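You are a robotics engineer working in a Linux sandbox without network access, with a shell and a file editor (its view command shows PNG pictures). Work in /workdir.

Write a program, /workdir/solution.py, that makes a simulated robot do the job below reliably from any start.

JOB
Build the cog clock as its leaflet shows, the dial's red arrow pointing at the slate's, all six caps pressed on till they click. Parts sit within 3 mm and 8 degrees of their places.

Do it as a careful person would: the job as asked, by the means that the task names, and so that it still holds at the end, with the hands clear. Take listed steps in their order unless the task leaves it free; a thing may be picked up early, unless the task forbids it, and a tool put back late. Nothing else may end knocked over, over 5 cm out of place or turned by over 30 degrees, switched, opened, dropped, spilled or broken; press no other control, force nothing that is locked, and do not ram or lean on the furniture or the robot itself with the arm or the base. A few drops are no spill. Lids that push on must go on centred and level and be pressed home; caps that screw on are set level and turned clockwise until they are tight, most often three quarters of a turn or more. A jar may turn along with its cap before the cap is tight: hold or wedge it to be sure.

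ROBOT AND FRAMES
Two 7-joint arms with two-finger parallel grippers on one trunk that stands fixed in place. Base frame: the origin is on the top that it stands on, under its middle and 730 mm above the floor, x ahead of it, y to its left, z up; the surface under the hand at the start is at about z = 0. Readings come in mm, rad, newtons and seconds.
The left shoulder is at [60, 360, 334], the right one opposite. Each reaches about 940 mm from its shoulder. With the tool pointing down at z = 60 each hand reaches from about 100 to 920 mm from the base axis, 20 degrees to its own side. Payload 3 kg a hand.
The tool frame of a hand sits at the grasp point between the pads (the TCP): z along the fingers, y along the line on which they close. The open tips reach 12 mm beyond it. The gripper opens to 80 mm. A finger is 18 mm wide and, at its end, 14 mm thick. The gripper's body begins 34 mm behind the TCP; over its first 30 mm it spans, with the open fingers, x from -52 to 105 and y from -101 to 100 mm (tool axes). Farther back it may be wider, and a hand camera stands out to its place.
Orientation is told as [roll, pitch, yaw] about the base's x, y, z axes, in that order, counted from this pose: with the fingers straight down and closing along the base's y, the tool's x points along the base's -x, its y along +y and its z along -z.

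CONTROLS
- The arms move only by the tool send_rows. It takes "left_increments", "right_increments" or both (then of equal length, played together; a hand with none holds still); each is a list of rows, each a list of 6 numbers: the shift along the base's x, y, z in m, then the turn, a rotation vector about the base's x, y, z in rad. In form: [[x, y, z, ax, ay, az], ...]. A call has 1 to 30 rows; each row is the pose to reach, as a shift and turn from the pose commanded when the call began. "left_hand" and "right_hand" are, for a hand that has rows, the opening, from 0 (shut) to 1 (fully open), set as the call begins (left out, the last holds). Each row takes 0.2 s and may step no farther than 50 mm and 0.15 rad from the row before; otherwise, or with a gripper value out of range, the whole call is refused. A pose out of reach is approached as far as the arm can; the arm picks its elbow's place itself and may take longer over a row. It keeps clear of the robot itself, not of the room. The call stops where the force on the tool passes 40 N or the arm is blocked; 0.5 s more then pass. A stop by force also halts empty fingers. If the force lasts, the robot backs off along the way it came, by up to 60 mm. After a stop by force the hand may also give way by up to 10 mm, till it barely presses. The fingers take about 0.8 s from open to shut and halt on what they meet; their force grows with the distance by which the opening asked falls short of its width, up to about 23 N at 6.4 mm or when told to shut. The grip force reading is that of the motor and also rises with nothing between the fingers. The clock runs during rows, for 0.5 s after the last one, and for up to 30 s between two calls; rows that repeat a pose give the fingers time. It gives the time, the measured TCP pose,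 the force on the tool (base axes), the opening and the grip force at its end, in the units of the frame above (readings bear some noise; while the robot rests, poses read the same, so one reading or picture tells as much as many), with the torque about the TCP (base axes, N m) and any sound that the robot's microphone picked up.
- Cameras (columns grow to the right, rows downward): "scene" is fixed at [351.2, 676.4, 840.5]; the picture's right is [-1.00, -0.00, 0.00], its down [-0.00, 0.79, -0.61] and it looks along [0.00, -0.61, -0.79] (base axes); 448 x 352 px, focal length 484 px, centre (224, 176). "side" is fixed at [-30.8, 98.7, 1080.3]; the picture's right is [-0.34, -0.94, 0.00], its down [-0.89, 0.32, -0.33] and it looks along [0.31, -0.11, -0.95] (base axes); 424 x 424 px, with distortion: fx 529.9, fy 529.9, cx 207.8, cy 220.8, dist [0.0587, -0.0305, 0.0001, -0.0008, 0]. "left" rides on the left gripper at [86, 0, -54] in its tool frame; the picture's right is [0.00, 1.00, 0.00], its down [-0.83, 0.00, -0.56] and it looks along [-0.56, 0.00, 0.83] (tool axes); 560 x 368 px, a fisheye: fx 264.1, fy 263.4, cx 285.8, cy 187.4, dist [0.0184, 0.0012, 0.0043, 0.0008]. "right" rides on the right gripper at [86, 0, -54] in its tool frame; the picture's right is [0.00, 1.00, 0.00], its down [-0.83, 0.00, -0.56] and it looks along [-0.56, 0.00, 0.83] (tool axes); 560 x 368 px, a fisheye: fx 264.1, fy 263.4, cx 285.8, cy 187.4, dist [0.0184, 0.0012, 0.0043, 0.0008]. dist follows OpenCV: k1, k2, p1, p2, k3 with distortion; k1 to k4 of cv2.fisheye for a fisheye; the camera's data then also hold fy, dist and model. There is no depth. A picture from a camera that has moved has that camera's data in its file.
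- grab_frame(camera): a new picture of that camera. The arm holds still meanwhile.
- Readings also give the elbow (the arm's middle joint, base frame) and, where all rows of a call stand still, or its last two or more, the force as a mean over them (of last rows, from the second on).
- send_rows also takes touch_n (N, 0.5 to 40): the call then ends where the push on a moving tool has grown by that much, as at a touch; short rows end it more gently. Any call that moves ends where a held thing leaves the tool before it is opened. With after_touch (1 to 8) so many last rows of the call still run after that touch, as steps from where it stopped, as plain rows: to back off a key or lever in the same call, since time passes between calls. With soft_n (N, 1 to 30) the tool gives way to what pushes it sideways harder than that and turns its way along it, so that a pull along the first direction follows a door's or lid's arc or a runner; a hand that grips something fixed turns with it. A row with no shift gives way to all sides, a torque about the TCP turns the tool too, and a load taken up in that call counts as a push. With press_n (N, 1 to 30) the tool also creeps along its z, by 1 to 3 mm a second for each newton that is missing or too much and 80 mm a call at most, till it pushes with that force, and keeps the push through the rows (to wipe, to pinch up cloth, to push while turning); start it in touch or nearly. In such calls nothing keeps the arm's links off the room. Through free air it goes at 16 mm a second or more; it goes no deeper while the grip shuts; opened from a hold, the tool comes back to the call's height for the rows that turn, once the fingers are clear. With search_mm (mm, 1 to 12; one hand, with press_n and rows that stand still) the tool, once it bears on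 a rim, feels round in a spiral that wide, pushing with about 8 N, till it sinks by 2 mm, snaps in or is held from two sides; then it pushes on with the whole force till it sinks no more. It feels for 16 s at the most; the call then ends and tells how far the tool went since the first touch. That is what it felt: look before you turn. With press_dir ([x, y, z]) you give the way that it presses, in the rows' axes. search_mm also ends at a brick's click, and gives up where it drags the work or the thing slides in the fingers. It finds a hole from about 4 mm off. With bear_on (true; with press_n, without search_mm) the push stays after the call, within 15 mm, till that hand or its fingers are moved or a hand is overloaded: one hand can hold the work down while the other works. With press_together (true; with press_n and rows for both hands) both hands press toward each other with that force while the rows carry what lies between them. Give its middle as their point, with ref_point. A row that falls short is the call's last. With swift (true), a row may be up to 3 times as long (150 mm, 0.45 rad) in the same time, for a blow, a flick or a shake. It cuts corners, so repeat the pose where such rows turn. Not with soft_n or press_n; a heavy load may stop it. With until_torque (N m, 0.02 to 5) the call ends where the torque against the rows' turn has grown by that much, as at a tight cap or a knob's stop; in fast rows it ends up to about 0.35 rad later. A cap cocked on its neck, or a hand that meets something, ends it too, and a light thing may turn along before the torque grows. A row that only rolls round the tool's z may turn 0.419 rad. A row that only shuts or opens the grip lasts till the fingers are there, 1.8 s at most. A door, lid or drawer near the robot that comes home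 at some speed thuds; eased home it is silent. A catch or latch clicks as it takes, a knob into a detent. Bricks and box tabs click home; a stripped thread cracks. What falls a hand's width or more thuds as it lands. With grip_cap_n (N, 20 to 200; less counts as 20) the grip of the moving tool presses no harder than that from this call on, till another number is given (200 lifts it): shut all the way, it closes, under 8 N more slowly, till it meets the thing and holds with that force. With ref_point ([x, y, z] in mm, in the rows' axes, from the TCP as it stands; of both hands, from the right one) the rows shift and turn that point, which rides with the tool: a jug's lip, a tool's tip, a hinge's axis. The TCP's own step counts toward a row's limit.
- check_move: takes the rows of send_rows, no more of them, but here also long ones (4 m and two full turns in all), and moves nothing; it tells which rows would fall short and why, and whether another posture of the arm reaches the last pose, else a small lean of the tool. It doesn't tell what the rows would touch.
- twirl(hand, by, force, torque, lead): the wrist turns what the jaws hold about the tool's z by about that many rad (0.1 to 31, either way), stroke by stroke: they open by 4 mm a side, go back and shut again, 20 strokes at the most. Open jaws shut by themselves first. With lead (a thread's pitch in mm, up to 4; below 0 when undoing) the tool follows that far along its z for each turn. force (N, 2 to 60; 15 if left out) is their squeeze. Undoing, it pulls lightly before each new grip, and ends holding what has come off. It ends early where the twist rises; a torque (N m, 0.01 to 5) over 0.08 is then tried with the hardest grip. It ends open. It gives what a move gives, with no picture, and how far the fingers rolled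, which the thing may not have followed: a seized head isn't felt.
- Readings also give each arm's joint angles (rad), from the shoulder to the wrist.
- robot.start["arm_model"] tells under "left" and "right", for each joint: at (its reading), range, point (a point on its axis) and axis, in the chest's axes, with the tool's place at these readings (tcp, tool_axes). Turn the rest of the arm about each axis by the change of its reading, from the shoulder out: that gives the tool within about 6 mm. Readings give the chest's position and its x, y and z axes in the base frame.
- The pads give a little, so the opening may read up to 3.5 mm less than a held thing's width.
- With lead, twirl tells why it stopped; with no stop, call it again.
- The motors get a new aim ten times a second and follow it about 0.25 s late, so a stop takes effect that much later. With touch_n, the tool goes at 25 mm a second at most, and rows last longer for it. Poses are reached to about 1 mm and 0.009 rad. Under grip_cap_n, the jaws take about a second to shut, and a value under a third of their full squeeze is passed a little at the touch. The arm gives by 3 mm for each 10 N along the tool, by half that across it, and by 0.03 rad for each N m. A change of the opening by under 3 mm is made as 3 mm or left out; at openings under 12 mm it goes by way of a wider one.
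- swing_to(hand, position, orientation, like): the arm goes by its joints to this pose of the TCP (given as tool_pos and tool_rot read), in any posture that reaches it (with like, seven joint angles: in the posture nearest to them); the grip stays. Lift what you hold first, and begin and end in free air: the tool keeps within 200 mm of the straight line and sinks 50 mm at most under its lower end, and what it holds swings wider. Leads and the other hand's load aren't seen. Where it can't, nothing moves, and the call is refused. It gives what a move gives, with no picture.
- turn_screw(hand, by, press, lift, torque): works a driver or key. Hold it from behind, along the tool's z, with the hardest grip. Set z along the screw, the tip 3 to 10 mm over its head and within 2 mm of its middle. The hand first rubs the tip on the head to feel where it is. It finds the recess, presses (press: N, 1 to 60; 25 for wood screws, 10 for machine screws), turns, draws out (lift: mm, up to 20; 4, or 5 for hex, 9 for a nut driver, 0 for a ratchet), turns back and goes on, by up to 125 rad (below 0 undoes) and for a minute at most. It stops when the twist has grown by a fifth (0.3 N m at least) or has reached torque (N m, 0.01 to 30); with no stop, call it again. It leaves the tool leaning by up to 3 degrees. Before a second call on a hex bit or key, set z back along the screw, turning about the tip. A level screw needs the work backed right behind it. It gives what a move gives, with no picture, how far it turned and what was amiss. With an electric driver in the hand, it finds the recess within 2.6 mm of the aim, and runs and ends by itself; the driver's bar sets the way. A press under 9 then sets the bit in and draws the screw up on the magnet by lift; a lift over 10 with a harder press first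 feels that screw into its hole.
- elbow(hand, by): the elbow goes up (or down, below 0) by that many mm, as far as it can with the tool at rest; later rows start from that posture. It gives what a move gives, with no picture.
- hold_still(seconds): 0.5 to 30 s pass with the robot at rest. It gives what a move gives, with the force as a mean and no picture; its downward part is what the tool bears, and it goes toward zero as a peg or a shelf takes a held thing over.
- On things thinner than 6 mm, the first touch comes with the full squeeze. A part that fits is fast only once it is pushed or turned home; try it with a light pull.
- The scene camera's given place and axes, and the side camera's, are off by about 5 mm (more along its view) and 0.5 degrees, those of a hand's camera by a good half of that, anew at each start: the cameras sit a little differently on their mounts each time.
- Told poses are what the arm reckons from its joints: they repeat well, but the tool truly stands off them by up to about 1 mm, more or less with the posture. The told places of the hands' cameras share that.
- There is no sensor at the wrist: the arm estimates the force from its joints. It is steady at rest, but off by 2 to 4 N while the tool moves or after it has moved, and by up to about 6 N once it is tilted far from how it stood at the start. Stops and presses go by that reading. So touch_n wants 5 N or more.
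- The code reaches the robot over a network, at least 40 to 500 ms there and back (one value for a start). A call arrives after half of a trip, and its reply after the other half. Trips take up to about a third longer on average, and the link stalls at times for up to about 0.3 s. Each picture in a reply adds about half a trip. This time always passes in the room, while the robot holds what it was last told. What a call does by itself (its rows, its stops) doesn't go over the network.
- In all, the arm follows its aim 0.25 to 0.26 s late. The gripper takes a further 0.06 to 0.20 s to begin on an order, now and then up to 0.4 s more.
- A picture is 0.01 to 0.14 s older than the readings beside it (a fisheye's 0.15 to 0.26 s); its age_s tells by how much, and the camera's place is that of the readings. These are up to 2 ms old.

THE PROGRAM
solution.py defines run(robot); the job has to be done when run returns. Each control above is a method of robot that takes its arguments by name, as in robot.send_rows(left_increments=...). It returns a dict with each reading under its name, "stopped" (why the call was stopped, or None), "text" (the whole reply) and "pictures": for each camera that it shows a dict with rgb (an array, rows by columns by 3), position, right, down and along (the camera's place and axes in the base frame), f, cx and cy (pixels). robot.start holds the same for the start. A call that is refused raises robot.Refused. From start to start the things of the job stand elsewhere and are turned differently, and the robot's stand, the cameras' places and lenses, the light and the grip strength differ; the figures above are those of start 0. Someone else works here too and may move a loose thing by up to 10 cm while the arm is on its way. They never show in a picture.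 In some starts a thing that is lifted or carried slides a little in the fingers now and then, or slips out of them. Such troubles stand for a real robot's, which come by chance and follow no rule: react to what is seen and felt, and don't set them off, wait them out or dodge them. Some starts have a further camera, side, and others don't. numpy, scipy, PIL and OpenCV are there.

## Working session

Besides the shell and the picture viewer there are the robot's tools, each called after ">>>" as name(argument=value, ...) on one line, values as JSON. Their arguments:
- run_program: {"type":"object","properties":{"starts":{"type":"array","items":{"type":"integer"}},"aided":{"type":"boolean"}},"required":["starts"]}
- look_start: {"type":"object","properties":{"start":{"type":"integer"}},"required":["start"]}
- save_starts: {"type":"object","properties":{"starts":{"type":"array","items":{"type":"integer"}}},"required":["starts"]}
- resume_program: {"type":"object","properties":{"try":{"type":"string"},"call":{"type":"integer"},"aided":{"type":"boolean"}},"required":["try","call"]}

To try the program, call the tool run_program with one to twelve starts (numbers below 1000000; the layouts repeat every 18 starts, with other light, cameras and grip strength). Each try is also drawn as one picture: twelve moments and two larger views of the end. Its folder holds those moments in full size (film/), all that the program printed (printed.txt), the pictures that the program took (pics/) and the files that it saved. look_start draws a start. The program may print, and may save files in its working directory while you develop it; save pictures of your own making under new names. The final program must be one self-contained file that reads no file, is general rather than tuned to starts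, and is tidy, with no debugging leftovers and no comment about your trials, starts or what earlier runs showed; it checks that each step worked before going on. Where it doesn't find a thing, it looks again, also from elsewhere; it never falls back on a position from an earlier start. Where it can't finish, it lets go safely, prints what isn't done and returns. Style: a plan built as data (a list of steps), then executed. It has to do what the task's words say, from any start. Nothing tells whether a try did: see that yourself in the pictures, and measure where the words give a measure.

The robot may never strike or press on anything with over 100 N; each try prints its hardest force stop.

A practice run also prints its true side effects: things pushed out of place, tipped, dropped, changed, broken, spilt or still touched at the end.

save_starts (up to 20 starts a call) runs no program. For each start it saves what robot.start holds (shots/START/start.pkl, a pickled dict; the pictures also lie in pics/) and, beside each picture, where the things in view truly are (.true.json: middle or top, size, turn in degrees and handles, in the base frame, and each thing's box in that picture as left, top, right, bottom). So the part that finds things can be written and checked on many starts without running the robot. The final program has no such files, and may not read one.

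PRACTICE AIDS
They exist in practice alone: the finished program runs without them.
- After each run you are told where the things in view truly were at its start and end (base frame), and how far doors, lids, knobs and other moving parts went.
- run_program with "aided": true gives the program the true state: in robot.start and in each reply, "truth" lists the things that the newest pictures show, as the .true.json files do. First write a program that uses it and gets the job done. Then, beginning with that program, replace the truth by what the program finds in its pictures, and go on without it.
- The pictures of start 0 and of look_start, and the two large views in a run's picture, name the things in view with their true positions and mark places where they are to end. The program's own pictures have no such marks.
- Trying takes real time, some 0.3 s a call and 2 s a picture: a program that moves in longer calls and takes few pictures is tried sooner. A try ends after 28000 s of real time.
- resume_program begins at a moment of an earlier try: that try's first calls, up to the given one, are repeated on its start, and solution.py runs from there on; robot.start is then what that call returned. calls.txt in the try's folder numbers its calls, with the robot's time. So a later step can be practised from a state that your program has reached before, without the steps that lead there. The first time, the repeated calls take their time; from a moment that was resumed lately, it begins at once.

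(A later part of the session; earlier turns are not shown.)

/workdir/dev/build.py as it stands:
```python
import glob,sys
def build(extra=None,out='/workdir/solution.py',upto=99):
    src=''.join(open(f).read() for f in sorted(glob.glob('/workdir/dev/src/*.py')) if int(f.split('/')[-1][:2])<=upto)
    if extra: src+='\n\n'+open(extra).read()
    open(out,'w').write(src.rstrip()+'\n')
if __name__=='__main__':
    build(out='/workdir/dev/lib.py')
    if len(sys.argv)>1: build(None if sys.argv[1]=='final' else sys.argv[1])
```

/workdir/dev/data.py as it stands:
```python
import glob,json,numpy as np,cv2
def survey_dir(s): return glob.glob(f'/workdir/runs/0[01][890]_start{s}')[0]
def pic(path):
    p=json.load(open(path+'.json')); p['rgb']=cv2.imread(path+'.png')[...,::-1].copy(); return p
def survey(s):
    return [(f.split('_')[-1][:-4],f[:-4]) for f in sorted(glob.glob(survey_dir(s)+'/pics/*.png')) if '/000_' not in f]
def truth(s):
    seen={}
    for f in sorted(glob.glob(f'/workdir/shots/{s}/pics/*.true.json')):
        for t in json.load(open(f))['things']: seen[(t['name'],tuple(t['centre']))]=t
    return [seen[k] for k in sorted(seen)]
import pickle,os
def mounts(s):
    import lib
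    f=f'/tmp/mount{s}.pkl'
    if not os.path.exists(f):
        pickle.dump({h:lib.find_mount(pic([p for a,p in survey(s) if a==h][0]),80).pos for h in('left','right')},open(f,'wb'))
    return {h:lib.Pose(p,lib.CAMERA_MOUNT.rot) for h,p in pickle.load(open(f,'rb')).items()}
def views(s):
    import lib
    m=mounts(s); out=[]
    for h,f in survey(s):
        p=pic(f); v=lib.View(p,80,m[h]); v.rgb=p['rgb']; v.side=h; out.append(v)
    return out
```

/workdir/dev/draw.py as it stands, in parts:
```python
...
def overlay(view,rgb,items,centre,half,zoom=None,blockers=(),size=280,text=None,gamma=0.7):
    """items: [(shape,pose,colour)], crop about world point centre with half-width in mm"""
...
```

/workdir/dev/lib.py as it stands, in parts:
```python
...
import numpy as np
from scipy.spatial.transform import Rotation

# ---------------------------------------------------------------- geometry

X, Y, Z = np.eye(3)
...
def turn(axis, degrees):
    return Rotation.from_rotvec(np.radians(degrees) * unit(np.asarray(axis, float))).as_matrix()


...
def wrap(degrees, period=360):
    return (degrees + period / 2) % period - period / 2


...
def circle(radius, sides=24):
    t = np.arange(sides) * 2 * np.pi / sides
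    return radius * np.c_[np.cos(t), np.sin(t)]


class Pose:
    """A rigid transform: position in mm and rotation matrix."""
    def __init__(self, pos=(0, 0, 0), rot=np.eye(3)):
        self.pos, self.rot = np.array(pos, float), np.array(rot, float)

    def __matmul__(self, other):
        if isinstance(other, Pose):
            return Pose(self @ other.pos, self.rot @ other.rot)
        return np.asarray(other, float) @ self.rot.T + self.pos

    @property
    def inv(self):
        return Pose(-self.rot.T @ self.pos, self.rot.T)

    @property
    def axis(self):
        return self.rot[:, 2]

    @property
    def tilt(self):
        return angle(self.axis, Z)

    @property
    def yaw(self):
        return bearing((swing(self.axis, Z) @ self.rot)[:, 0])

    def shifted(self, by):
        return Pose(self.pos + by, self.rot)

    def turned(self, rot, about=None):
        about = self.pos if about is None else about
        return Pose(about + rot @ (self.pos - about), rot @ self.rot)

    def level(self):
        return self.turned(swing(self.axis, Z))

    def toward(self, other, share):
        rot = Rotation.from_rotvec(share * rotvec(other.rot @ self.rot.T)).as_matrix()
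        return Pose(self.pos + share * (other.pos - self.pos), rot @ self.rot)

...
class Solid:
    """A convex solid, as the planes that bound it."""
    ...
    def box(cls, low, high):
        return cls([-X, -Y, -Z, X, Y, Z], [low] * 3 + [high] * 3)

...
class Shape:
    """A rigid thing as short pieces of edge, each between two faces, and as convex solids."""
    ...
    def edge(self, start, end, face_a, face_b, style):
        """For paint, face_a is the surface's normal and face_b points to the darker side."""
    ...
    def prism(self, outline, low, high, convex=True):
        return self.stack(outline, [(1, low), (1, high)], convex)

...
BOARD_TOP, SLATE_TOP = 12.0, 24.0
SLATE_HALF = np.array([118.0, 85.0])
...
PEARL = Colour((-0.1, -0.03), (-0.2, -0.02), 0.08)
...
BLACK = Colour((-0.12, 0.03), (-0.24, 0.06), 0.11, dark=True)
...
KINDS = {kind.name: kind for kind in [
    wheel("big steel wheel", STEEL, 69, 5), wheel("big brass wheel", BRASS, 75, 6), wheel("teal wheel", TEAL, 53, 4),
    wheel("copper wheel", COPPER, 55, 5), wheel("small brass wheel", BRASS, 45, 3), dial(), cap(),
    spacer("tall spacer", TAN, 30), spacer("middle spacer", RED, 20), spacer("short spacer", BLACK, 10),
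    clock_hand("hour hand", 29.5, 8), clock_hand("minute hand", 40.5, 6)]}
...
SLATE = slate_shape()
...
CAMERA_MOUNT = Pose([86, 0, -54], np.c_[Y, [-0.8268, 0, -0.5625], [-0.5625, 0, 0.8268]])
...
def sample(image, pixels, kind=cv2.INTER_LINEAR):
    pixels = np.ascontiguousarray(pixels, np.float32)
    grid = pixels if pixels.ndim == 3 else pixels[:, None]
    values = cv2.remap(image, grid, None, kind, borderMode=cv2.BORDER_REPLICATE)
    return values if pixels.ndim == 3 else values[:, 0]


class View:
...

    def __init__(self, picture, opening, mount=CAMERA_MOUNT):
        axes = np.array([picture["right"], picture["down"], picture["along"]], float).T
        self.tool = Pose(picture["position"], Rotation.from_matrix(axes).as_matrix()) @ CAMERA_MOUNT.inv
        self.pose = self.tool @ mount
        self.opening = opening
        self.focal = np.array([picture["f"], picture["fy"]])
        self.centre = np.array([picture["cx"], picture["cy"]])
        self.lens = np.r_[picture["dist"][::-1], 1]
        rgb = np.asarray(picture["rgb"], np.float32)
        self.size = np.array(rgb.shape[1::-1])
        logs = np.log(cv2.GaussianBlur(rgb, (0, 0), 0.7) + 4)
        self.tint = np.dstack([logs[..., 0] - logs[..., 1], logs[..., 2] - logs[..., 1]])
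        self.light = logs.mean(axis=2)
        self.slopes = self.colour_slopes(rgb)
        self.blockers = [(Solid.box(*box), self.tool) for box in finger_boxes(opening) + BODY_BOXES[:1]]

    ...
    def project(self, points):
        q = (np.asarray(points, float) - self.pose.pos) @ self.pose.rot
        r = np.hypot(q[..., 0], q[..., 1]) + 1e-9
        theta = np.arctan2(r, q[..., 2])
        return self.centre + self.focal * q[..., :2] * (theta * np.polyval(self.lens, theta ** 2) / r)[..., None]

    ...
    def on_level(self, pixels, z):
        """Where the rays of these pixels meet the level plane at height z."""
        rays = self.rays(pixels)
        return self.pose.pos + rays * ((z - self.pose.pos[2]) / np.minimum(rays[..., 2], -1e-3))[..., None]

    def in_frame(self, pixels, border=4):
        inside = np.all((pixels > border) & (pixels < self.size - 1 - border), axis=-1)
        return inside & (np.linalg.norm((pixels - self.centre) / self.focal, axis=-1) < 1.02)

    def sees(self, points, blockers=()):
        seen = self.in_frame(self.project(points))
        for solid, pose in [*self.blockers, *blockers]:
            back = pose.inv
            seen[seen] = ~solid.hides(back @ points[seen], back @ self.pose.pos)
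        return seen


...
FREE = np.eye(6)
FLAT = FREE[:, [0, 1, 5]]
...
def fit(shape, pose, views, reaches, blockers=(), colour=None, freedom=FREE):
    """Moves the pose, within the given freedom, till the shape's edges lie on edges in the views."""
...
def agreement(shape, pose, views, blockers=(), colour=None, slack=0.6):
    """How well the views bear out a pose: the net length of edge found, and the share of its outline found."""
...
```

```bash
cd /workdir; cat > dev/src/50_scene.py <<'E'
# ---------------------------------------------------------------- finding things

LEAFLET_LEAN, LEAFLET_TOP = 63.0, 270.0
ROBOT_BLOCKERS = [(Solid.box(low, high), Pose()) for low, high in [
    ([-52, -52, 0], [52, 52, 60]), ([-130, -34, 60], [78, 34, 145]), ([-28, -28, 60], [28, 28, 600])]]
for _sign in (1, -1):
    ROBOT_BLOCKERS += [(Shape().prism(outline, 0, top).solids[0], Pose([60, 360 * _sign, 0])) for outline, top in [
        (circle(70, 12), 420), ([(-160, -62), (5, -94), (25, -60), (25, 60), (5, 94), (-160, 62)], 22),
        ([(-150, -58), (0, -70), (0, 70), (-150, 58)], 120)]]


class Grid:
    """A level raster of cells about a pose."""

    def __init__(self, frame, low, high, cell):
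        self.frame, self.cell = frame, cell
        self.xs, self.ys = (np.arange(a, b, cell) for a, b in zip(low, high))
        self.points = frame @ np.dstack([*np.meshgrid(self.xs, self.ys, indexing="ij"), np.zeros((len(self.xs), len(self.ys)))])

    def at_height(self, z):
        return self.points * [1, 1, 0] + np.multiply.outer(z, Z)

    def near(self, point, radius):
        return np.linalg.norm((self.points - point)[..., :2], axis=-1) < radius


def mosaic(views, points, measure):
    """Blends pictures of values, measure(view) = (values, weights), over points; the sharpest view counts most."""
    total, weights = 0, 0
    for view in views:
        values, weight = measure(view)
        pixels, offset = view.project(points), view.pose.pos - points
        sharpness = 2e4 * offset[..., 2] / np.linalg.norm(offset, axis=-1) ** 3
        weight = sample(np.float32(weight), pixels) ** 4 * view.in_frame(pixels) * np.maximum(sharpness, 0) ** 4
        total = total + np.atleast_3d(sample(np.float32(values), pixels)) * weight[..., None]
        weights = weights + weight
    return total / (weights[..., None] + 1e-30), weights > 1e-9


def blur_where(values, mask, sigma):
    """The local mean of the values that lie in the mask."""
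    small = lambda image: cv2.GaussianBlur(cv2.resize(np.float32(image), None, fx=0.25, fy=0.25, interpolation=cv2.INTER_AREA), (0, 0), sigma / 4)
    mean = (small(values * mask[..., None]) + 1e-3 * values[mask].mean(axis=0)) / (small(mask)[..., None] + 1e-3)
    return cv2.resize(mean, mask.shape[::-1])


def largest(mask):
    _, labels, stats, _ = cv2.connectedComponentsWithStats(np.uint8(mask))
    return labels == 1 + stats[1:, cv2.CC_STAT_AREA].argmax() if len(stats) > 1 else mask


def rectangle_distance(pose, half, points):
    """How far points lie outside a level rectangle; below 0 inside it."""
    beyond = np.abs((pose.inv @ points)[..., :2]) - half
    return np.linalg.norm(np.maximum(beyond, 0), axis=-1) + np.minimum(beyond.max(axis=-1), 0)


@dataclass(eq=False)
class Part:
    kind: Kind
    pose: Pose

    @property
    def middle(self):
        return self.pose @ self.kind.middle

    @property
    def hull(self):
        return self.pose @ self.kind.hull


class Scene:
    """What is known of the board, the slate, the surroundings and the parts."""

    def __init__(self, views):
        self.loose, self.built, self.slate = [], [], None
        self.find_board(views)
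        self.find_surroundings(views)

    def find_board(self, views):
        grid = Grid(Pose(), (-100, -800), (800, 800), 2.5)
        share, _ = mosaic(views, grid.at_height(BOARD_TOP), lambda v: (np.linalg.norm(v.tint, axis=2) < 0.09, v.unhidden()))
        mask = largest(cv2.morphologyEx(np.uint8(share[..., 0] > 0.5), cv2.MORPH_OPEN, np.ones((7, 7))))
        if mask.sum() * grid.cell ** 2 < 5e4:
            raise Trouble("the board is not in sight")
        centre, size, degrees = cv2.minAreaRect(np.float32(grid.points[mask][:, :2]))
        self.board, self.board_half = Pose([*centre, BOARD_TOP], turn(Z, wrap(degrees, 90))), np.sort(size) / 2
        for axis, sign in [(0, -1), (0, 1), (1, -1), (1, 1)] * 2:
            self.fit_board_side(views, axis, sign)
        beside = (self.board_distance(grid.points) > 15) & (self.board_distance(grid.points) < 70)
        tints, seen = mosaic(views, grid.at_height(0), lambda v: (np.dstack([v.tint, v.light]), v.unhidden()))
        self.table_tint = np.median(tints[beside & seen][:, :2], axis=0)
        self.table_light = np.median(tints[beside & seen][:, 2]) - np.median(tints[mask][:, 2])

    def fit_board_side(self, views, axis, sign):
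        out, side = sign * np.eye(3)[axis], Shape(6.0)
        middle, along = out * self.board_half[axis], np.eye(3)[1 - axis] * self.board_half[1 - axis]
        side.edge(middle - along, middle + along, Z, out, Shape.SMOOTH)
        freedom = np.c_[np.r_[self.board.rot @ out, 0, 0, 0], FREE[:, 5]][:, :2 - axis]
        moved = self.board.inv @ fit(side, self.board, views, (6, 4, 3), ROBOT_BLOCKERS, freedom=freedom)
        outward = (moved @ middle - middle) @ out
        self.board = self.board @ Pose(out * outward / 2, turn(Z, moved.yaw / 2))
        self.board_half[axis] += outward / 2

    def find_surroundings(self, views):
        """Measures how far the table reaches to each side, and where the leaflet stands behind the board."""
        grid = Grid(self.board, (-520, -760), (420, 760), 3.0)
        table = np.zeros(grid.points.shape[:2], bool)
        for view in views:
            green = (np.linalg.norm(view.tint - self.table_tint, axis=2) < 0.08) & view.unhidden()
            pixels = view.project(grid.at_height(0))
            table |= (sample(np.float32(green), pixels) > 0.9) & view.in_frame(pixels)
        table = cv2.morphologyEx(np.uint8(table), cv2.MORPH_OPEN, np.ones((3, 3))) > 0
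        across = grid.ys[table[np.abs(grid.xs) < self.board_half[0]].mean(axis=0) > 0.3]
        along = grid.xs[table[:, np.abs(grid.ys) < self.board_half[1]].mean(axis=1) > 0.15]
        self.table_low, self.table_high = np.array([along.min(), across.min()]), np.array([along.max(), across.max()])
        behind = grid.xs - self.board_half[0]
        covered = largest((table[(behind > 75) & (behind < 120)].mean(axis=0) < 0.2)[None] & (np.abs(grid.ys) < self.board_half[1] + 60))[0]
        strip = (behind > 5) & (behind < 120)
        foot = grid.xs[strip][np.argmax(table[strip][:, covered].mean(axis=1) < 0.4 * table[strip][:, covered].mean(axis=1).max())]
        self.leaflet = foot, grid.ys[covered].min(), grid.ys[covered].max()

    def board_distance(self, points):
        return rectangle_distance(self.board, self.board_half, points)

    def ground(self, points, margin=0.0):
        """The height of the table, board or slate under points."""
        height = np.where(self.board_distance(points) < margin, BOARD_TOP, 0.0)
        if self.slate is not None:
            height[rectangle_distance(self.slate, SLATE_HALF, points) < margin] = SLATE_TOP
        return height

    def blockers(self, but=None):
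        """What may hide the edges of a part."""
        found = [(Solid.box([*-self.board_half + 1, -BOARD_TOP], [*self.board_half - 1, -1]), self.board), *ROBOT_BLOCKERS]
        if self.slate is not None:
            found.append((Solid.box([*-SLATE_HALF + 3, -12], [*SLATE_HALF - 3, -1]), self.slate))
        return found + [(solid, part.pose) for part in self.built if part is not but for solid in part.kind.shape.solids]

    def find_slate(self, views):
        """Finds the slate anywhere on the board. Tells whether it was found."""
        grid = Grid(self.board, -self.board_half - 160, self.board_half + 160, 3.0)
        slaty = lambda v: ((v.tint[..., 1] > 0.05) & (v.tint[..., 0] < -0.1), v.unhidden())
        share, seen = mosaic(views, grid.at_height(SLATE_TOP), slaty)
        image = np.float32((2 * share[..., 0] - 1) * seen)
        patch, tries = Grid(Pose(), (-150, -150), (151, 151), grid.cell), []
        for degrees in range(0, 180, 3):
            distance = rectangle_distance(Pose(rot=turn(Z, degrees)), SLATE_HALF, patch.points)
            score = cv2.filter2D(image, -1, np.float32(-np.sign(distance) * (distance > -25) * (distance < 12)))
            tries.append((score.max(), degrees, grid.at_height(SLATE_TOP).reshape(-1, 3)[score.argmax()]))
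        _, degrees, centre = max(tries, key=lambda t: t[0])
        poses = [fit(SLATE, Pose(centre, self.board.rot @ turn(Z, degrees + half)), views, (8, 6, 4, 3, 2), freedom=FLAT) for half in (0, 180)]
        best = max(poses, key=lambda pose: agreement(SLATE, pose, views, slack=1.2)[0])
        found = agreement(SLATE, best, views, slack=1.2)[1] > 0.35
        if found:
            self.slate = best
        return found

    def standing_out(self, view):
        """For each pixel: its tint, its light against the board's, and how far it stands out from what lies under it."""
        top, bottom = (self.board_distance(view.on_level(view.pixels, z)) for z in (BOARD_TOP, 0))
        margin = 1.2 + 1.5 * np.linalg.norm(view.on_level(view.pixels, BOARD_TOP) - view.pose.pos, axis=-1) / view.focal[0]
        on_board, on_table = top < -margin, np.minimum(top, bottom) > margin
        colours = np.dstack([view.tint, view.light])
        rest = colours - on_table[..., None] * np.r_[self.table_tint, self.table_light]
        usable = view.unhidden() & (on_board | on_table)
        plain = usable & (np.linalg.norm(rest[..., :2], axis=2) < 0.08)
        if plain.sum() < 100:
            return np.zeros((*plain.shape, 4)), plain & False
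        local = blur_where(rest, plain, 12)
        rest, colours = rest - local, colours - local
        contrast = np.hypot(np.linalg.norm(rest[..., :2], axis=2) / 0.085, np.maximum(rest[..., 2] / 0.3, -rest[..., 2] / 0.8))
        return np.dstack([colours, np.minimum(contrast, 3)]), usable

    def resting_poses(self, kind, xy):
        """The ways in which a part may lie with its middle over a point."""
        yaws = lambda step, span=360: [turn(Z, a) for a in np.arange(0, span, step)]
        if kind.family == "spacer":
            rots = [np.eye(3)] + [yaw @ turn(X, lean) for yaw in yaws(30, 180) for lean in (90,)] + [yaw @ turn(X, 30) for yaw in yaws(90)]
        elif kind.family == "cap":
            rots = [np.eye(3), turn(X, 180)] + [yaw @ turn(X, 90) for yaw in yaws(30)]
        elif kind.family == "hand":
            rots = [yaw @ turn(X, dip) @ turn(Y, roll) for yaw in yaws(20) for dip, roll in [(0, 0), (0, 180), (-10, 90), (-10, 270), (-35, 0), (35, 0)]]
        else:
            prop = np.degrees(np.arctan2(9, kind.reach - 8))
            leans = [np.eye(3)] + [turn(yaw @ X, lean) for yaw in yaws(60) for lean in (16, 180 - prop)]
            rots = [lean @ yaw for lean in leans for yaw in yaws(min(kind.period / 4, 90), kind.period)]
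        poses = []
        for rot in rots:
            pose = Pose([*xy, 0] - rot @ kind.middle, rot)
            hull = pose @ kind.hull
            lift = self.ground(hull, -2.5) - hull[:, 2]
            poses.append(pose.shifted(Z * lift.max()))
        return poses

    def recognise(self, kinds, guesses, views, blockers):
        """Fits each kind at each of its guessed poses, weeding out bad fits on the way. Returns the best and its score."""
        tries = [(kind, pose) for kind in kinds for pose in guesses(kind)]
        scale = np.mean([view.scale(tries[0][1].pos) for view in views])
        for reaches, keep in [((4 + 3 * scale, 3 + 2 * scale), 12), ((5, 4, 3), 5), ((3, 2, 2, 2), 1)]:
            tries = [(kind, fit(kind.shape, pose, views, reaches, blockers, kind.colour)) for kind, pose in tries]
            scores = [agreement(kind.shape, pose, views, blockers, kind.colour, 0.3 * reaches[-1] + 0.2) for kind, pose in tries]
            order = sorted(range(len(tries)), key=lambda i: -scores[i][0])[:keep]
            tries, score = [tries[i] for i in order], scores[order[0]]
        return Part(*tries[0]), score

    def best_views(self, views, point, count):
        seeing = [view for view in views if view.sees(point + np.c_[circle(8, 4), [0] * 4], ROBOT_BLOCKERS).all()]
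        return sorted(seeing, key=lambda view: -view.scale(point))[:count]

    def spots(self, views, grid):
        """Places in the grid where something stands out, each with the kinds of part that it may be."""
        height = self.ground(grid.points) + 4
        values, seen = mosaic(views, grid.at_height(height), self.standing_out)
        local = (self.board.inv @ grid.points)[..., :2]
        foot, right, left = self.leaflet
        seen &= np.all((local > self.table_low + 8) & (local < self.table_high - 8), axis=-1)
        seen &= ~((local[..., 0] > foot - 4) & (local[..., 1] > right - 4) & (local[..., 1] < left + 4))
        seen &= rectangle_distance(self.slate, SLATE_HALF, grid.points) > 5
        for solid, pose in ROBOT_BLOCKERS:
            seen &= solid.distance(pose.inv @ grid.at_height(10)) > 3
        tint, light, stands = values[..., :2], values[..., 2], seen & (values[..., 3] > 1)
        found = []
        for kind in sorted((kind for kind in KINDS.values() if kind.family in ("wheel", "dial")), key=lambda kind: -kind.reach):
            radius, size = kind.hull[:, 0].max(), int(55 / grid.cell)
            r = grid.cell * np.hypot(*np.ogrid[-size:size + 1, -size:size + 1])
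            ring, halo = (np.abs(r - radius + 5) < 2), (np.abs(r - radius - 5) < 2)
            match = cv2.filter2D(np.float32(stands * kind.colour.likeness(tint)), -1, np.float32(ring / ring.sum() - 0.7 * halo / halo.sum()))
            centre = grid.at_height(height).reshape(-1, 3)[match.argmax()]
            if match.max() > 0.3:
                found.append(([kind], centre))
                stands &= ~grid.near(centre, radius + 7)
        count, labels = cv2.connectedComponents(np.uint8(cv2.morphologyEx(np.uint8(stands), cv2.MORPH_CLOSE, np.ones((3, 3)))))
        for label in range(1, count):
            blob = labels == label
            if 45 < blob.sum() * grid.cell ** 2 < 1300:
                core = blob & (values[..., 3] >= np.median(values[..., 3][blob]))
                small = [kind for kind in KINDS.values() if kind.family not in ("wheel", "dial")]
                bright = np.median(light[core]) > -0.25
                likeness = [kind.colour.likeness(tint[core]).mean() * (kind.colour is not (BLACK if bright else PEARL)) for kind in small]
                if max(likeness) > 0.2:
                    cells = grid.at_height(height)[blob]
                    found.append(([kind for kind, like in zip(small, likeness) if like > 0.7 * max(likeness)], cells.mean(axis=0)))
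        return found


E
python - <<'E'
p='/workdir/dev/src/30_vision.py'; s=open(p).read()
s=s.replace('''    def __init__(self, picture, opening, mount=CAMERA_MOUNT):''','''    def __init__(self, picture, opening, mount=CAMERA_MOUNT):''')
s=s.replace('''    def in_frame(self''','''    @property
    def pixels(self):
        return np.dstack(np.meshgrid(np.arange(self.size[0]), np.arange(self.size[1])))

    def scale(self, point):
        """Pixels to the millimetre at a point."""
        return self.focal[0] / np.linalg.norm(point - self.pose.pos)

    def unhidden(self):
        """The pixels that show the top and not the robot."""
        if self.mask is None:
            coarse = self.pixels[2::4, 2::4]
            seen = self.sees(self.on_level(coarse.reshape(-1, 2), 2), ROBOT_BLOCKERS).reshape(coarse.shape[:2])
            self.mask = cv2.resize(cv2.erode(np.uint8(seen), np.ones((3, 3))), self.size) > 0
        return self.mask

    def board_tint(self):
        """The tints seen where the middle of the work lies; most of these are the board's."""
        ground = self.on_level(self.pixels[::4, ::4], BOARD_TOP)
        return self.tint[::4, ::4][self.unhidden()[::4, ::4] & (np.abs(ground[..., 0] - 340) < 170) & (np.abs(ground[..., 1]) < 380)]

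    def in_frame(self''')
s=s.replace("        self.opening = opening\n","        self.opening, self.mask = opening, None\n")
open(p,'w').write(s)
p='/workdir/dev/src/10_geometry.py'; s=open(p).read()
s=s.replace('''# ---------------------------------------------------------------- geometry
''','''
class Trouble(Exception):
    """A step did not go as planned."""


# ---------------------------------------------------------------- geometry
''')
open(p,'w').write(s)
E
cat >> dev/src/30_vision.py <<'E'
def commonest_tint(tints):
    """The densest cluster among the redder half of these tints."""
    centre = np.median(tints[tints[:, 0] > np.median(tints[:, 0])], axis=0)
    for _ in range(5):
        centre = tints[np.linalg.norm(tints - centre, axis=1) < 0.05].mean(axis=0)
    return centre


E
cat >> dev/data.py <<'E'
def balanced(s):
    import lib
    V=views(s)
    for h in('left','right'):
        t=lib.commonest_tint(np.vstack([v.board_tint() for v in V if v.side==h]))
        for v in V:
            if v.side==h: v.tint=v.tint-t
    return V
E
python dev/build.py; cat > /tmp/a.py <<'E'
import sys; sys.path.insert(0,'dev')
from lib import *; import lib,data,draw,pickle,time
np.set_printoptions(precision=2,suppress=True,linewidth=200)
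for s in range(18):
    t0=time.time(); V=data.balanced(s); sc=Scene(V); ok=sc.find_slate(V)
    sl=[t for t in data.truth(s) if 'slate' in t['name']][0]
    print(s,sc.board.pos[:2],round(sc.board.yaw,2),sc.board_half,sc.table_tint,'%.2f'%sc.table_light,sc.table_low,sc.table_high,np.array(sc.leaflet),ok,sc.slate.pos[:2]-sl['centre'][:2],round(wrap(sc.slate.yaw-sl['yaw']),1),round(time.time()-t0,1))
    pickle.dump(sc,open(f'/tmp/scene{s}.pkl','wb'))
E
python /tmp/a.py
```

```text
0 [354.72  -1.28] 0.11 [164.36 369.96] [-0.31 -0.06] -0.24 [-427. -592.] [317. 587.] [ 170. -211.  209.] True [-0.12 -0.55] 0.1 2.6
1 [354.3   -1.43] 0.07 [164.92 368.76] [-0.31 -0.07] -0.28 [-427. -589.] [326. 584.] [ 170. -217.  197.] True [-1.01 -0.87] 0.1 2.5
2 [ 355.13 -100.35] 0.06 [164.85 370.81] [-0.3  -0.07] -0.33 [-424. -592.] [320. 590.] [ 170. -187.  233.] True [ 0.53 -0.14] -0.0 2.2
3 [355.79  -1.52] -0.03 [164.8  370.08] [-0.29 -0.07] -0.25 [-427. -592.] [317. 587.] [ 170. -211.  209.] True [ 0.96 -1.14] 0.0 2.6
4 [353.56  -1.1 ] 0.31 [164.61 371.62] [-0.31 -0.06] -0.27 [-424. -595.] [323. 590.] [ 197. -211.  212.] True [-1.78 -0.27] 0.7 2.3
5 [346.37 -38.5 ] -0.99 [164.99 370.29] [-0.3  -0.07] -0.29 [-418. -553.] [332. 632.] [ 200. -226.  194.] True [0.34 0.74] -0.1 2.6
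6 [ 354.97 -100.01] 0.04 [164.87 370.16] [-0.31 -0.06] -0.31 [-424. -592.] [332. 590.] [ 194. -211.  209.] True [-0.38  0.54] -0.0 2.3
7 [346.38 -22.21] -0.56 [164.9  370.93] [-0.31 -0.06] -0.27 [-418. -571.] [332. 611.] [ 200. -169.  248.] True [-1.95 -0.99] 0.3 2.7
8 [304.63  51.04] 0.15 [164.48 371.04] [-0.3  -0.06] -0.19 [-424. -592.] [383. 590.] [ 206. -139.  287.] True [-0.99  1.01] 0.3 2.3
9 [303.65   0.7 ] 0.08 [164.94 369.69] [-0.3  -0.07] -0.25 [-427. -589.] [377. 587.] [ 191. -208.  209.] True [-1.27  0.72] 0.1 2.5
10 [356.23   1.98] 0.16 [164.95 369.88] [-0.31 -0.07] -0.31 [-427. -592.] [323. 587.] [ 170. -214.  206.] True [1.6  1.12] 0.1 2.5
11 [354.58  -0.05] 0.05 [164.83 370.41] [-0.3  -0.07] -0.26 [-424. -592.] [329. 590.] [ 197. -208.  209.] True [-0.55  0.34] 0.1 2.6
12 [ 354.28 -101.43] -0.11 [164.99 370.85] [-0.31 -0.06] -0.34 [-424. -592.] [323. 590.] [ 200. -199.  230.] True [-0.24 -1.72] -0.0 2.5
13 [ 353.4  -100.93] 0.01 [164.42 369.87] [-0.3  -0.07] -0.29 [-424. -589.] [368. 587.] [ 170. -244.  194.] True [-1.21 -1.36] -0.2 2.3
14 [355.57 -49.45] 0.08 [164.49 370.13] [-0.29 -0.07] -0.32 [-424. -592.] [320. 590.] [ 200. -175.  245.] True [0.22 0.7 ] 0.1 2.3
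15 [355.35  -0.16] -0.03 [164.94 370.4 ] [-0.31 -0.06] -0.26 [-424. -589.] [320. 590.] [ 170. -208.  209.] True [0.39 0.09] -0.3 2.5
16 [355.56  -1.86] 0.19 [164.56 370.48] [-0.3  -0.07] -0.27 [-424. -592.] [320. 590.] [ 170. -253.  170.] True [ 0.41 -1.96] 0.3 2.3
17 [305.7  -51.51] 0.04 [164.38 370.16] [-0.31 -0.06] -0.23 [-424. -592.] [371. 590.] [ 194. -211.  209.] True [ 0.53 -1.2 ] 0.0 2.5
```

```bash
cd /workdir; python - <<'E'
p='/workdir/dev/src/50_scene.py'; s=open(p).read()
i=s.index("        strip = (behind > 5)"); j=s.index("    def board_distance")
s=s[:i]+'''        feet = (table[:, covered] * np.where(behind < 75, grid.xs, 0)[:, None]).max(axis=0) + grid.cell
        slope, foot = siegelslopes(np.maximum(feet, self.board_half[0]), grid.ys[covered])
        self.leaflet = self.board @ Pose([foot, 0, -BOARD_TOP], turn(Z, -np.degrees(np.arctan(slope))))
        self.leaflet_span = grid.ys[covered].min(), grid.ys[covered].max()

'''+s[j:]
s=s.replace('''        foot, right, left = self.leaflet
''','''        paper = self.leaflet.inv @ grid.points
''').replace("seen &= ~((local[..., 0] > foot - 4) & (local[..., 1] > right - 4) & (local[..., 1] < left + 4))","seen &= ~((paper[..., 0] > -4) & (paper[..., 1] > self.leaflet_span[0] - 4) & (paper[..., 1] < self.leaflet_span[1] + 4))")
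open(p,'w').write(s)
E
sed -i 's/^from scipy.spatial.transform import Rotation/from scipy.spatial.transform import Rotation\nfrom scipy.stats import siegelslopes/' dev/src/10_geometry.py
python dev/build.py; cat > dev/t_survey.py <<'E'
import sys,os; os.environ['OMP_NUM_THREADS']=os.environ['OPENBLAS_NUM_THREADS']='1'; sys.path.insert(0,'/workdir/dev')
from lib import *; import lib,data,draw,pickle,time
cv2.setNumThreads(1)
np.set_printoptions(precision=1,suppress=True,linewidth=200)
def one(s):
    t0=time.time(); V=data.balanced(s); sc=Scene(V); ok=sc.find_slate(V); T=data.truth(s); out=[]; ims=[]
    grid=Grid(sc.board,sc.table_low,sc.table_high,1.5); spots=sc.spots(V,grid); t1=time.time(); parts=[]
    for kinds,c in spots:
        vs=sc.best_views(V,c,3)
        if not vs: out.append(f'  no view {c}'); continue
        part,score=sc.recognise(kinds,lambda k: sc.resting_poses(k,c[:2]),vs,sc.blockers())
        t=min(T,key=lambda t: np.linalg.norm(part.middle[:2]-t['centre'][:2])); e=part.middle-t['centre']
        parts.append((part.kind.name,part.pose,score))
        bad=''
        if np.linalg.norm(e[:2])>25: bad='EXTRA' if part.kind.name!='cap' or part.pose.tilt>20 or score[1]<0.5 else ''
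        else:
            t['hit']=1
            if part.kind.name not in t['name']: bad='KIND '+t['name']
            elif abs(e).max()>3 or abs(part.pose.tilt-t['tilt'])>12 or (part.kind.period and t['tilt']<30 and abs(wrap(part.pose.yaw-t['yaw'],part.kind.period))>6): bad=f"POSE e={e} tilt {t['tilt']} yaw {t['yaw']}"
        if bad:
            out.append(f'  {part.kind.name} {part.middle} tilt {part.pose.tilt:.0f} yaw {part.pose.yaw:.0f} sc {score[0]:.0f} {score[1]:.2f} {bad}')
            ims+=[draw.overlay(v,v.rgb,[(part.kind.shape,part.pose,(255,0,0))],c,part.kind.reach+12,size=200,text=f'{s} {part.kind.name}') for v in vs[:2]]
    miss=[(t['name'],t['centre']) for t in T if 'hit' not in t and 'slate' not in t['name']]
    pickle.dump((sc,parts),open(f'/tmp/scene{s}.pkl','wb'))
    return f"{s} leaflet {sc.leaflet.pos[0]-sc.board.pos[0]:.0f} {sc.leaflet.yaw:.1f} n={len(parts)} caps={sum(p[0]=='cap' for p in parts)} miss={miss} t={t1-t0:.1f} {time.time()-t1:.1f}\n"+''.join(o+'\n' for o in out),ims
if __name__=='__main__':
    from multiprocessing import Pool
    S=[int(a) for a in sys.argv[1:]] or range(18); ims=[]
    for text,i in Pool(2).imap(one,S): print(text,end=''); ims+=i
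    if ims: draw.grid(ims[:56],'/workdir/view/a.png',8)
E
time python dev/t_survey.py 0 2 4 9 13 14
```

```text
0 leaflet 197 0.1 n=24 caps=6 miss=[('pearl cap', [195.0, 126.0, 18.0])] t=5.0 64.8
  dial [ 333.6 -294.5    7.9] tilt 178 yaw -65 sc 152 0.55 POSE e=[ -1.4  -2.5 -10.1] tilt 0 yaw -90.0
  tall spacer [152.4 178.4  13.5] tilt 15 yaw 87 sc 19 0.44 POSE e=[-2.6  2.4 -1.5] tilt 0 yaw -78.0
  cap [154.8 241.5   9.6] tilt 86 yaw 145 sc 8 0.44 EXTRA
  short spacer [186.7 -72.2   7.4] tilt 88 yaw 89 sc 8 0.42 KIND minute hand
  cap [ 198.4 -220.2   13.7] tilt 1 yaw -3 sc -17 0.17 POSE e=[  1.4 -21.2  -4.3] tilt 0 yaw -54.0
  hour hand [186.4  13.9   7.1] tilt 96 yaw 8 sc -36 0.06 EXTRA
  short spacer [186.8 171.8  16.8] tilt 97 yaw 88 sc -41 0.12 EXTRA
  cap [193.4 323.5   4.5] tilt 96 yaw 91 sc -4 0.28 EXTRA
  cap [ 206.2 -253.7   16.8] tilt 90 yaw 175 sc 20 0.57 EXTRA
  short spacer [214.  294.2  20.2] tilt 5 yaw -3 sc 21 0.46 POSE e=[ 2.  -1.8  3.2] tilt 0 yaw 179.0
  cap [218.3 197.7  21.8] tilt 18 yaw -2 sc 13 0.48 POSE e=[ 1.3 -0.3  3.8] tilt 0 yaw 56.0
  minute hand [ 383.8 -371.7    6.4] tilt 152 yaw 74 sc -16 0.16 EXTRA
  minute hand [ 411.  -370.1    8.4] tilt 81 yaw -92 sc -12 0.19 EXTRA
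  short spacer [522.1 -43.5  20.7] tilt 65 yaw 82 sc -31 0.20 EXTRA
  minute hand [520.6 -11.8   1.4] tilt 102 yaw 166 sc -23 0.18 EXTRA
2 leaflet 202 -0.8 n=26 caps=6 miss=[('hour hand', [199.0, -207.0, 17.0]), ('middle spacer', [179.0, 218.0, 12.0])] t=5.0 68.9
  dial [ 328.5 -431.5   10.1] tilt 177 yaw 127 sc 181 0.60 POSE e=[ 0.5 -1.5 -7.9] tilt 0 yaw -70.0
  copper wheel [341.2 210.7  24.3] tilt 1 yaw 20 sc 91 0.46 POSE e=[-0.8 -3.3  6.3] tilt 0 yaw 164.0
  cap [78.5 58.   5. ] tilt 25 yaw 1 sc 27 0.60 POSE e=[-0.5 -1.  -1. ] tilt 0 yaw 95.0
  cap [119.1  33.6   8.6] tilt 55 yaw -56 sc 25 0.57 POSE e=[ 0.1 -0.4  2.6] tilt 0 yaw -37.0
  cap [ 150.8 -136.1    7. ] tilt 62 yaw -97 sc 31 0.62 POSE e=[-0.2 -1.1  1. ] tilt 0 yaw -144.0
  middle spacer [184.2 162.5  13.6] tilt 97 yaw 17 sc -54 0.08 KIND short spacer
  minute hand [ 192.2 -245.4   10.4] tilt 147 yaw -176 sc -29 0.17 EXTRA
  hour hand [ 227.8 -443.7   15.5] tilt 7 yaw 72 sc 21 0.45 KIND minute hand
  hour hand [ 287.3 -472.7    6.3] tilt 161 yaw 87 sc -10 0.13 EXTRA
  short spacer [273.1 112.5  22.5] tilt 8 yaw 85 sc 37 0.54 POSE e=[ 1.1 -0.5  5.5] tilt 0 yaw -87.0
  minute hand [324.9 274.9   9.9] tilt 79 yaw -100 sc -28 0.15 EXTRA
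  hour hand [ 453.8 -469.2    8.9] tilt 133 yaw -108 sc -20 0.14 EXTRA
  minute hand [423.4 270.    7.1] tilt 143 yaw 96 sc -6 0.20 EXTRA
  minute hand [ 420.7 -472.3    5. ] tilt 141 yaw 92 sc -20 0.17 EXTRA
  short spacer [506.4 268.7  22.4] tilt 129 yaw 4 sc -40 0.13 EXTRA
  short spacer [ 516.2 -473.5    3.5] tilt 41 yaw 0 sc -5 0.12 EXTRA
  hour hand [ 520.4 -311.8    2.1] tilt 93 yaw 146 sc -23 0.04 EXTRA
  minute hand [513.5 -75.2  12.3] tilt 120 yaw -48 sc -33 0.12 EXTRA
4 leaflet 197 0.3 n=23 caps=7 miss=[('short spacer', [190.0, 311.0, 17.0])] t=5.0 54.4
  dial [ 323.2 -336.5   12.3] tilt 178 yaw 161 sc 125 0.50 POSE e=[ 0.2 -2.5 -5.7] tilt 0 yaw -69.0
  copper wheel [382.7 160.9  20.2] tilt 1 yaw 40 sc 87 0.47 POSE e=[-3.3 -0.1  2.2] tilt 0 yaw -175.0
  small brass wheel [383.1 231.9  18.4] tilt 3 yaw 70 sc 15 0.39 POSE e=[-3.9  0.9  0.4] tilt 0 yaw -173.0
  cap [ 56.9 246.1   8.3] tilt 70 yaw -114 sc 15 0.71 POSE e=[-4.1  2.1  2.3] tilt 0 yaw 16.0
  cap [ 91.8 171.6  -0.6] tilt 17 yaw 1 sc 34 0.66 POSE e=[-4.2  1.6 -6.6] tilt 0 yaw 20.0
  no view [ 130.3 -380.     4. ]
  hour hand [ 147.6 -249.1    3.1] tilt 167 yaw -88 sc 3 0.34 KIND minute hand
  tall spacer [158.6 214.7  12.4] tilt 17 yaw 2 sc 11 0.45 POSE e=[-3.4  6.7 -2.6] tilt 0 yaw 131.0
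  cap [ 174.6 -199.5    4.7] tilt 166 yaw -179 sc 28 0.51 EXTRA
  hour hand [373.1 373.1  18.8] tilt 69 yaw 88 sc -43 0.18 EXTRA
  cap [ 206.5 -148.7   19.7] tilt 56 yaw -82 sc 17 0.51 POSE e=[-0.5 -1.7  1.7] tilt 0 yaw 13.0
  hour hand [220.3 -25.5  16.1] tilt 14 yaw -21 sc 34 0.46 POSE e=[ 0.3 -0.5 -0.9] tilt 0 yaw -13.0
  cap [236.1 298.5  21.4] tilt 61 yaw 146 sc 9 0.46 EXTRA
  cap [ 258.9 -252.4   19.5] tilt 78 yaw 134 sc 12 0.48 EXTRA
  middle spacer [269.3 406.8   8.4] tilt 7 yaw -6 sc 14 0.44 POSE e=[-4.7  0.8 -1.6] tilt 0 yaw -87.0
  short spacer [278.7 167.2  22.8] tilt 24 yaw -2 sc 5 0.40 POSE e=[-0.3 -0.8  5.8] tilt 0 yaw -156.0
  minute hand [ 428.7 -372.3    7.4] tilt 68 yaw -92 sc -10 0.18 EXTRA
  cap [519.9 163.8  17. ] tilt 116 yaw -89 sc -21 0.20 EXTRA
  short spacer [ 524.  -262.     8.6] tilt 87 yaw 84 sc -28 0.02 EXTRA
  hour hand [520.7 231.7   1.2] tilt 100 yaw 35 sc -29 0.08 EXTRA
  minute hand [ 668.5 -214.8    4.4] tilt 87 yaw -61 sc -21 0.20 EXTRA
9 leaflet 191 0.1 n=30 caps=10 miss=[('middle spacer', [131.0, 248.0, 10.0]), ('short spacer', [153.0, 156.0, 17.0])] t=5.8 74.5
  dial [ 258.4 -277.5    9.2] tilt 176 yaw -76 sc 161 0.55 POSE e=[-0.6  0.5 -8.8] tilt 0 yaw 155.0
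  cap [-31.3 111.    8. ] tilt 55 yaw -91 sc 20 0.63 POSE e=[-2.3  0.   2. ] tilt 0 yaw -106.0
  cap [-25.1 206.7   8.1] tilt 55 yaw -85 sc 21 0.64 EXTRA
  cap [  49.6 -126.8    7.7] tilt 57 yaw -99 sc 34 0.68 EXTRA
  cap [ 60.2 159.1   7.6] tilt 56 yaw -79 sc 29 0.63 POSE e=[-2.8  0.1  1.6] tilt 0 yaw -140.0
  tall spacer [ 96.8 170.4  16.4] tilt 21 yaw 87 sc 26 0.51 POSE e=[-6.2  2.4  1.4] tilt 0 yaw 104.0
  cap [ 134.5 -312.9   21. ] tilt 103 yaw 116 sc -7 0.30 EXTRA
  hour hand [161.6 373.    3.6] tilt 89 yaw 106 sc -21 0.08 EXTRA
  minute hand [ 310.3 -367.9    7.4] tilt 134 yaw 97 sc -25 0.18 EXTRA
  hour hand [170.3 -46.5  16.8] tilt 14 yaw -169 sc 25 0.41 KIND minute hand
  minute hand [320.1 368.7   8.6] tilt 130 yaw 85 sc -36 0.18 EXTRA
  minute hand [ 399.6 -367.5    8.1] tilt 76 yaw -89 sc -19 0.09 EXTRA
  cap [ 462.9 -370.1   14.8] tilt 94 yaw -84 sc -29 0.09 EXTRA
  short spacer [470.8   2.5  20.6] tilt 72 yaw 82 sc -42 0.12 EXTRA
  short spacer [471.3 135.2  19.9] tilt 81 yaw 92 sc -36 0.17 EXTRA
  cap [472.5 268.5  19.2] tilt 77 yaw 88 sc -24 0.22 EXTRA
  minute hand [ 470.1 -253.1    4.6] tilt 72 yaw 3 sc -30 0.15 EXTRA
  minute hand [467.4 236.    3.6] tilt 77 yaw 11 sc -23 0.08 EXTRA
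  minute hand [467.7 315.    4.2] tilt 97 yaw -169 sc -22 0.16 EXTRA
  short spacer [528.5 218.   12.9] tilt 94 yaw 3 sc -33 0.13 EXTRA
  cap [ 661.8 -263.4   10.9] tilt 82 yaw -11 sc -8 0.23 EXTRA
13 leaflet 192 -1.2 n=36 caps=8 miss=[('short spacer', [200.0, 214.0, 17.0])] t=5.6 95.0
  dial [ 333.  -393.4    8.6] tilt 175 yaw 28 sc 147 0.54 POSE e=[-2.  -1.4 -9.4] tilt 0 yaw -90.0
  hour hand [ 144.3 -430.5    2.8] tilt 10 yaw 79 sc 14 0.40 POSE e=[-1.7 -3.5 -2.2] tilt 0 yaw 83.0
  cap [179.1  32.9   7.7] tilt 72 yaw -89 sc 39 0.60 POSE e=[-1.9 -1.1  1.7] tilt 0 yaw 72.0
  minute hand [ 190.9 -302.9    8.8] tilt 60 yaw 177 sc -12 0.12 EXTRA
  short spacer [183.5  80.4   7.1] tilt 91 yaw 92 sc -26 0.17 EXTRA
  short spacer [307.8 251.9  21.2] tilt 92 yaw 63 sc -56 0.01 EXTRA
  minute hand [ 218.4 -477.2    4.4] tilt 83 yaw -95 sc -7 0.07 EXTRA
  cap [ 206.8 -345.6   22.5] tilt 100 yaw 85 sc 19 0.56 EXTRA
  minute hand [ 270.4 -470.2   11.5] tilt 158 yaw 173 sc -8 0.31 EXTRA
  cap [244.6 214.4  20.8] tilt 22 yaw 1 sc 19 0.53 EXTRA
  short spacer [ 269.9 -487.8    1.1] tilt 13 yaw -1 sc 18 0.51 KIND minute hand
  hour hand [ 337.1 -469.3   16.7] tilt 43 yaw 140 sc -18 0.13 EXTRA
  hour hand [ 424.  -468.1   10.7] tilt 128 yaw -129 sc -27 0.12 EXTRA
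  hour hand [ 369.7 -474.3    2.2] tilt 92 yaw -76 sc -16 0.12 EXTRA
  minute hand [ 418.7 -473.     4.1] tilt 152 yaw 88 sc -20 0.15 EXTRA
  short spacer [ 520.8 -329.8   18.2] tilt 72 yaw 80 sc -37 0.12 EXTRA
  cap [ 513.  -478.1    2. ] tilt 178 yaw -85 sc -10 0.20 EXTRA
  minute hand [520.3 -81.4  17.5] tilt 26 yaw -6 sc -26 0.16 EXTRA
  minute hand [519.8  63.4  17.4] tilt 9 yaw 171 sc -33 0.15 EXTRA
  hour hand [514.9 110.5  10.2] tilt 136 yaw -128 sc -33 0.15 EXTRA
  minute hand [ 517.1 -420.8    6.5] tilt 147 yaw -168 sc -16 0.13 EXTRA
  minute hand [ 518.5 -333.9    2.9] tilt 95 yaw 3 sc -22 0.14 EXTRA
  minute hand [ 519.5 -219.3    3.4] tilt 97 yaw 158 sc -25 0.13 EXTRA
  minute hand [517.1  22.7   8.2] tilt 77 yaw -0 sc -21 0.09 EXTRA
  cap [516.  142.9   1.6] tilt 4 yaw -0 sc 2 0.42 EXTRA
14 leaflet 200 0.1 n=36 caps=9 miss=[('short spacer', [177.0, 210.0, 8.0])] t=5.2 99.1
  dial [ 336.  -341.9   10.3] tilt 176 yaw -151 sc 220 0.63 POSE e=[ 1.   0.1 -7.7] tilt 0 yaw -90.0
  cap [ 134.4 -183.9    1.5] tilt 81 yaw 111 sc 25 0.67 EXTRA
  tall spacer [164.2 302.5   4.8] tilt 89 yaw 87 sc 52 0.61 POSE e=[ 0.2  2.5 -3.2] tilt 90 yaw 88.0
  hour hand [187.8 -68.5  12.5] tilt 40 yaw -90 sc 8 0.39 POSE e=[ 0.8  0.5 -3.5] tilt 43 yaw -89.0
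  short spacer [185.2 168.    7. ] tilt 93 yaw 89 sc -22 0.18 EXTRA
  hour hand [ 193.5 -311.9    8.2] tilt 61 yaw 5 sc -20 0.08 EXTRA
  cap [ 186.2 -175.5   16.9] tilt 87 yaw 96 sc -23 0.18 POSE e=[-17.8  -7.5  -1.1] tilt 0 yaw 23.0
  middle spacer [279.9 332.8   8.7] tilt 20 yaw 90 sc 48 0.61 POSE e=[-2.1  2.8 -1.3] tilt 0 yaw -108.0
  hour hand [ 206.4 -417.    10.4] tilt 126 yaw 133 sc -30 0.14 EXTRA
  cap [ 204.6 -167.8   22.6] tilt 92 yaw -175 sc 16 0.51 POSE e=[0.6 0.2 4.6] tilt 0 yaw 23.0
  cap [226.6  61.1  20.9] tilt 72 yaw -87 sc 12 0.47 POSE e=[0.6 0.1 2.9] tilt 0 yaw 10.0
  hour hand [ 237.7 -418.2    8.7] tilt 127 yaw 113 sc -21 0.15 EXTRA
  cap [247.9 253.6  16.9] tilt 67 yaw 176 sc 30 0.64 EXTRA
  minute hand [ 346.2 -419.1    6.4] tilt 135 yaw 102 sc -22 0.16 EXTRA
  hour hand [ 328.8 -462.4    4. ] tilt 174 yaw 155 sc 26 0.45 KIND minute hand
  minute hand [401.1 320.6   5.7] tilt 141 yaw 93 sc -30 0.18 EXTRA
  minute hand [ 412.5 -419.5    5.8] tilt 146 yaw -90 sc -8 0.15 EXTRA
  short spacer [522.6 200.8  19.7] tilt 71 yaw 88 sc -34 0.17 EXTRA
  short spacer [ 514.  -417.     7.3] tilt 45 yaw 2 sc -16 0.16 EXTRA
  short spacer [ 514.6 -320.8   12.3] tilt 68 yaw 93 sc -33 0.06 EXTRA
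  short spacer [ 517.1 -132.6    9.4] tilt 54 yaw 87 sc -20 0.12 EXTRA
  minute hand [ 519.9 -335.4    8.1] tilt 139 yaw -22 sc -30 0.14 EXTRA
  hour hand [ 519.9 -230.3    5.4] tilt 87 yaw 155 sc -24 0.05 EXTRA
  minute hand [ 519.2 -175.     7.2] tilt 134 yaw 179 sc -29 0.12 EXTRA
  hour hand [ 521.3 -119.2    4. ] tilt 93 yaw 30 sc -21 0.10 EXTRA
  hour hand [519.9  79.1   7.7] tilt 88 yaw 14 sc -25 0.07 EXTRA
  cap [556.4  92.9   7.6] tilt 56 yaw 87 sc 0 0.34 EXTRA
  cap [ 631.3 -234.1    8.8] tilt 88 yaw -22 sc -16 0.26 EXTRA
real	4m19.483s
user	7m49.625s
sys	0m1.548s
```

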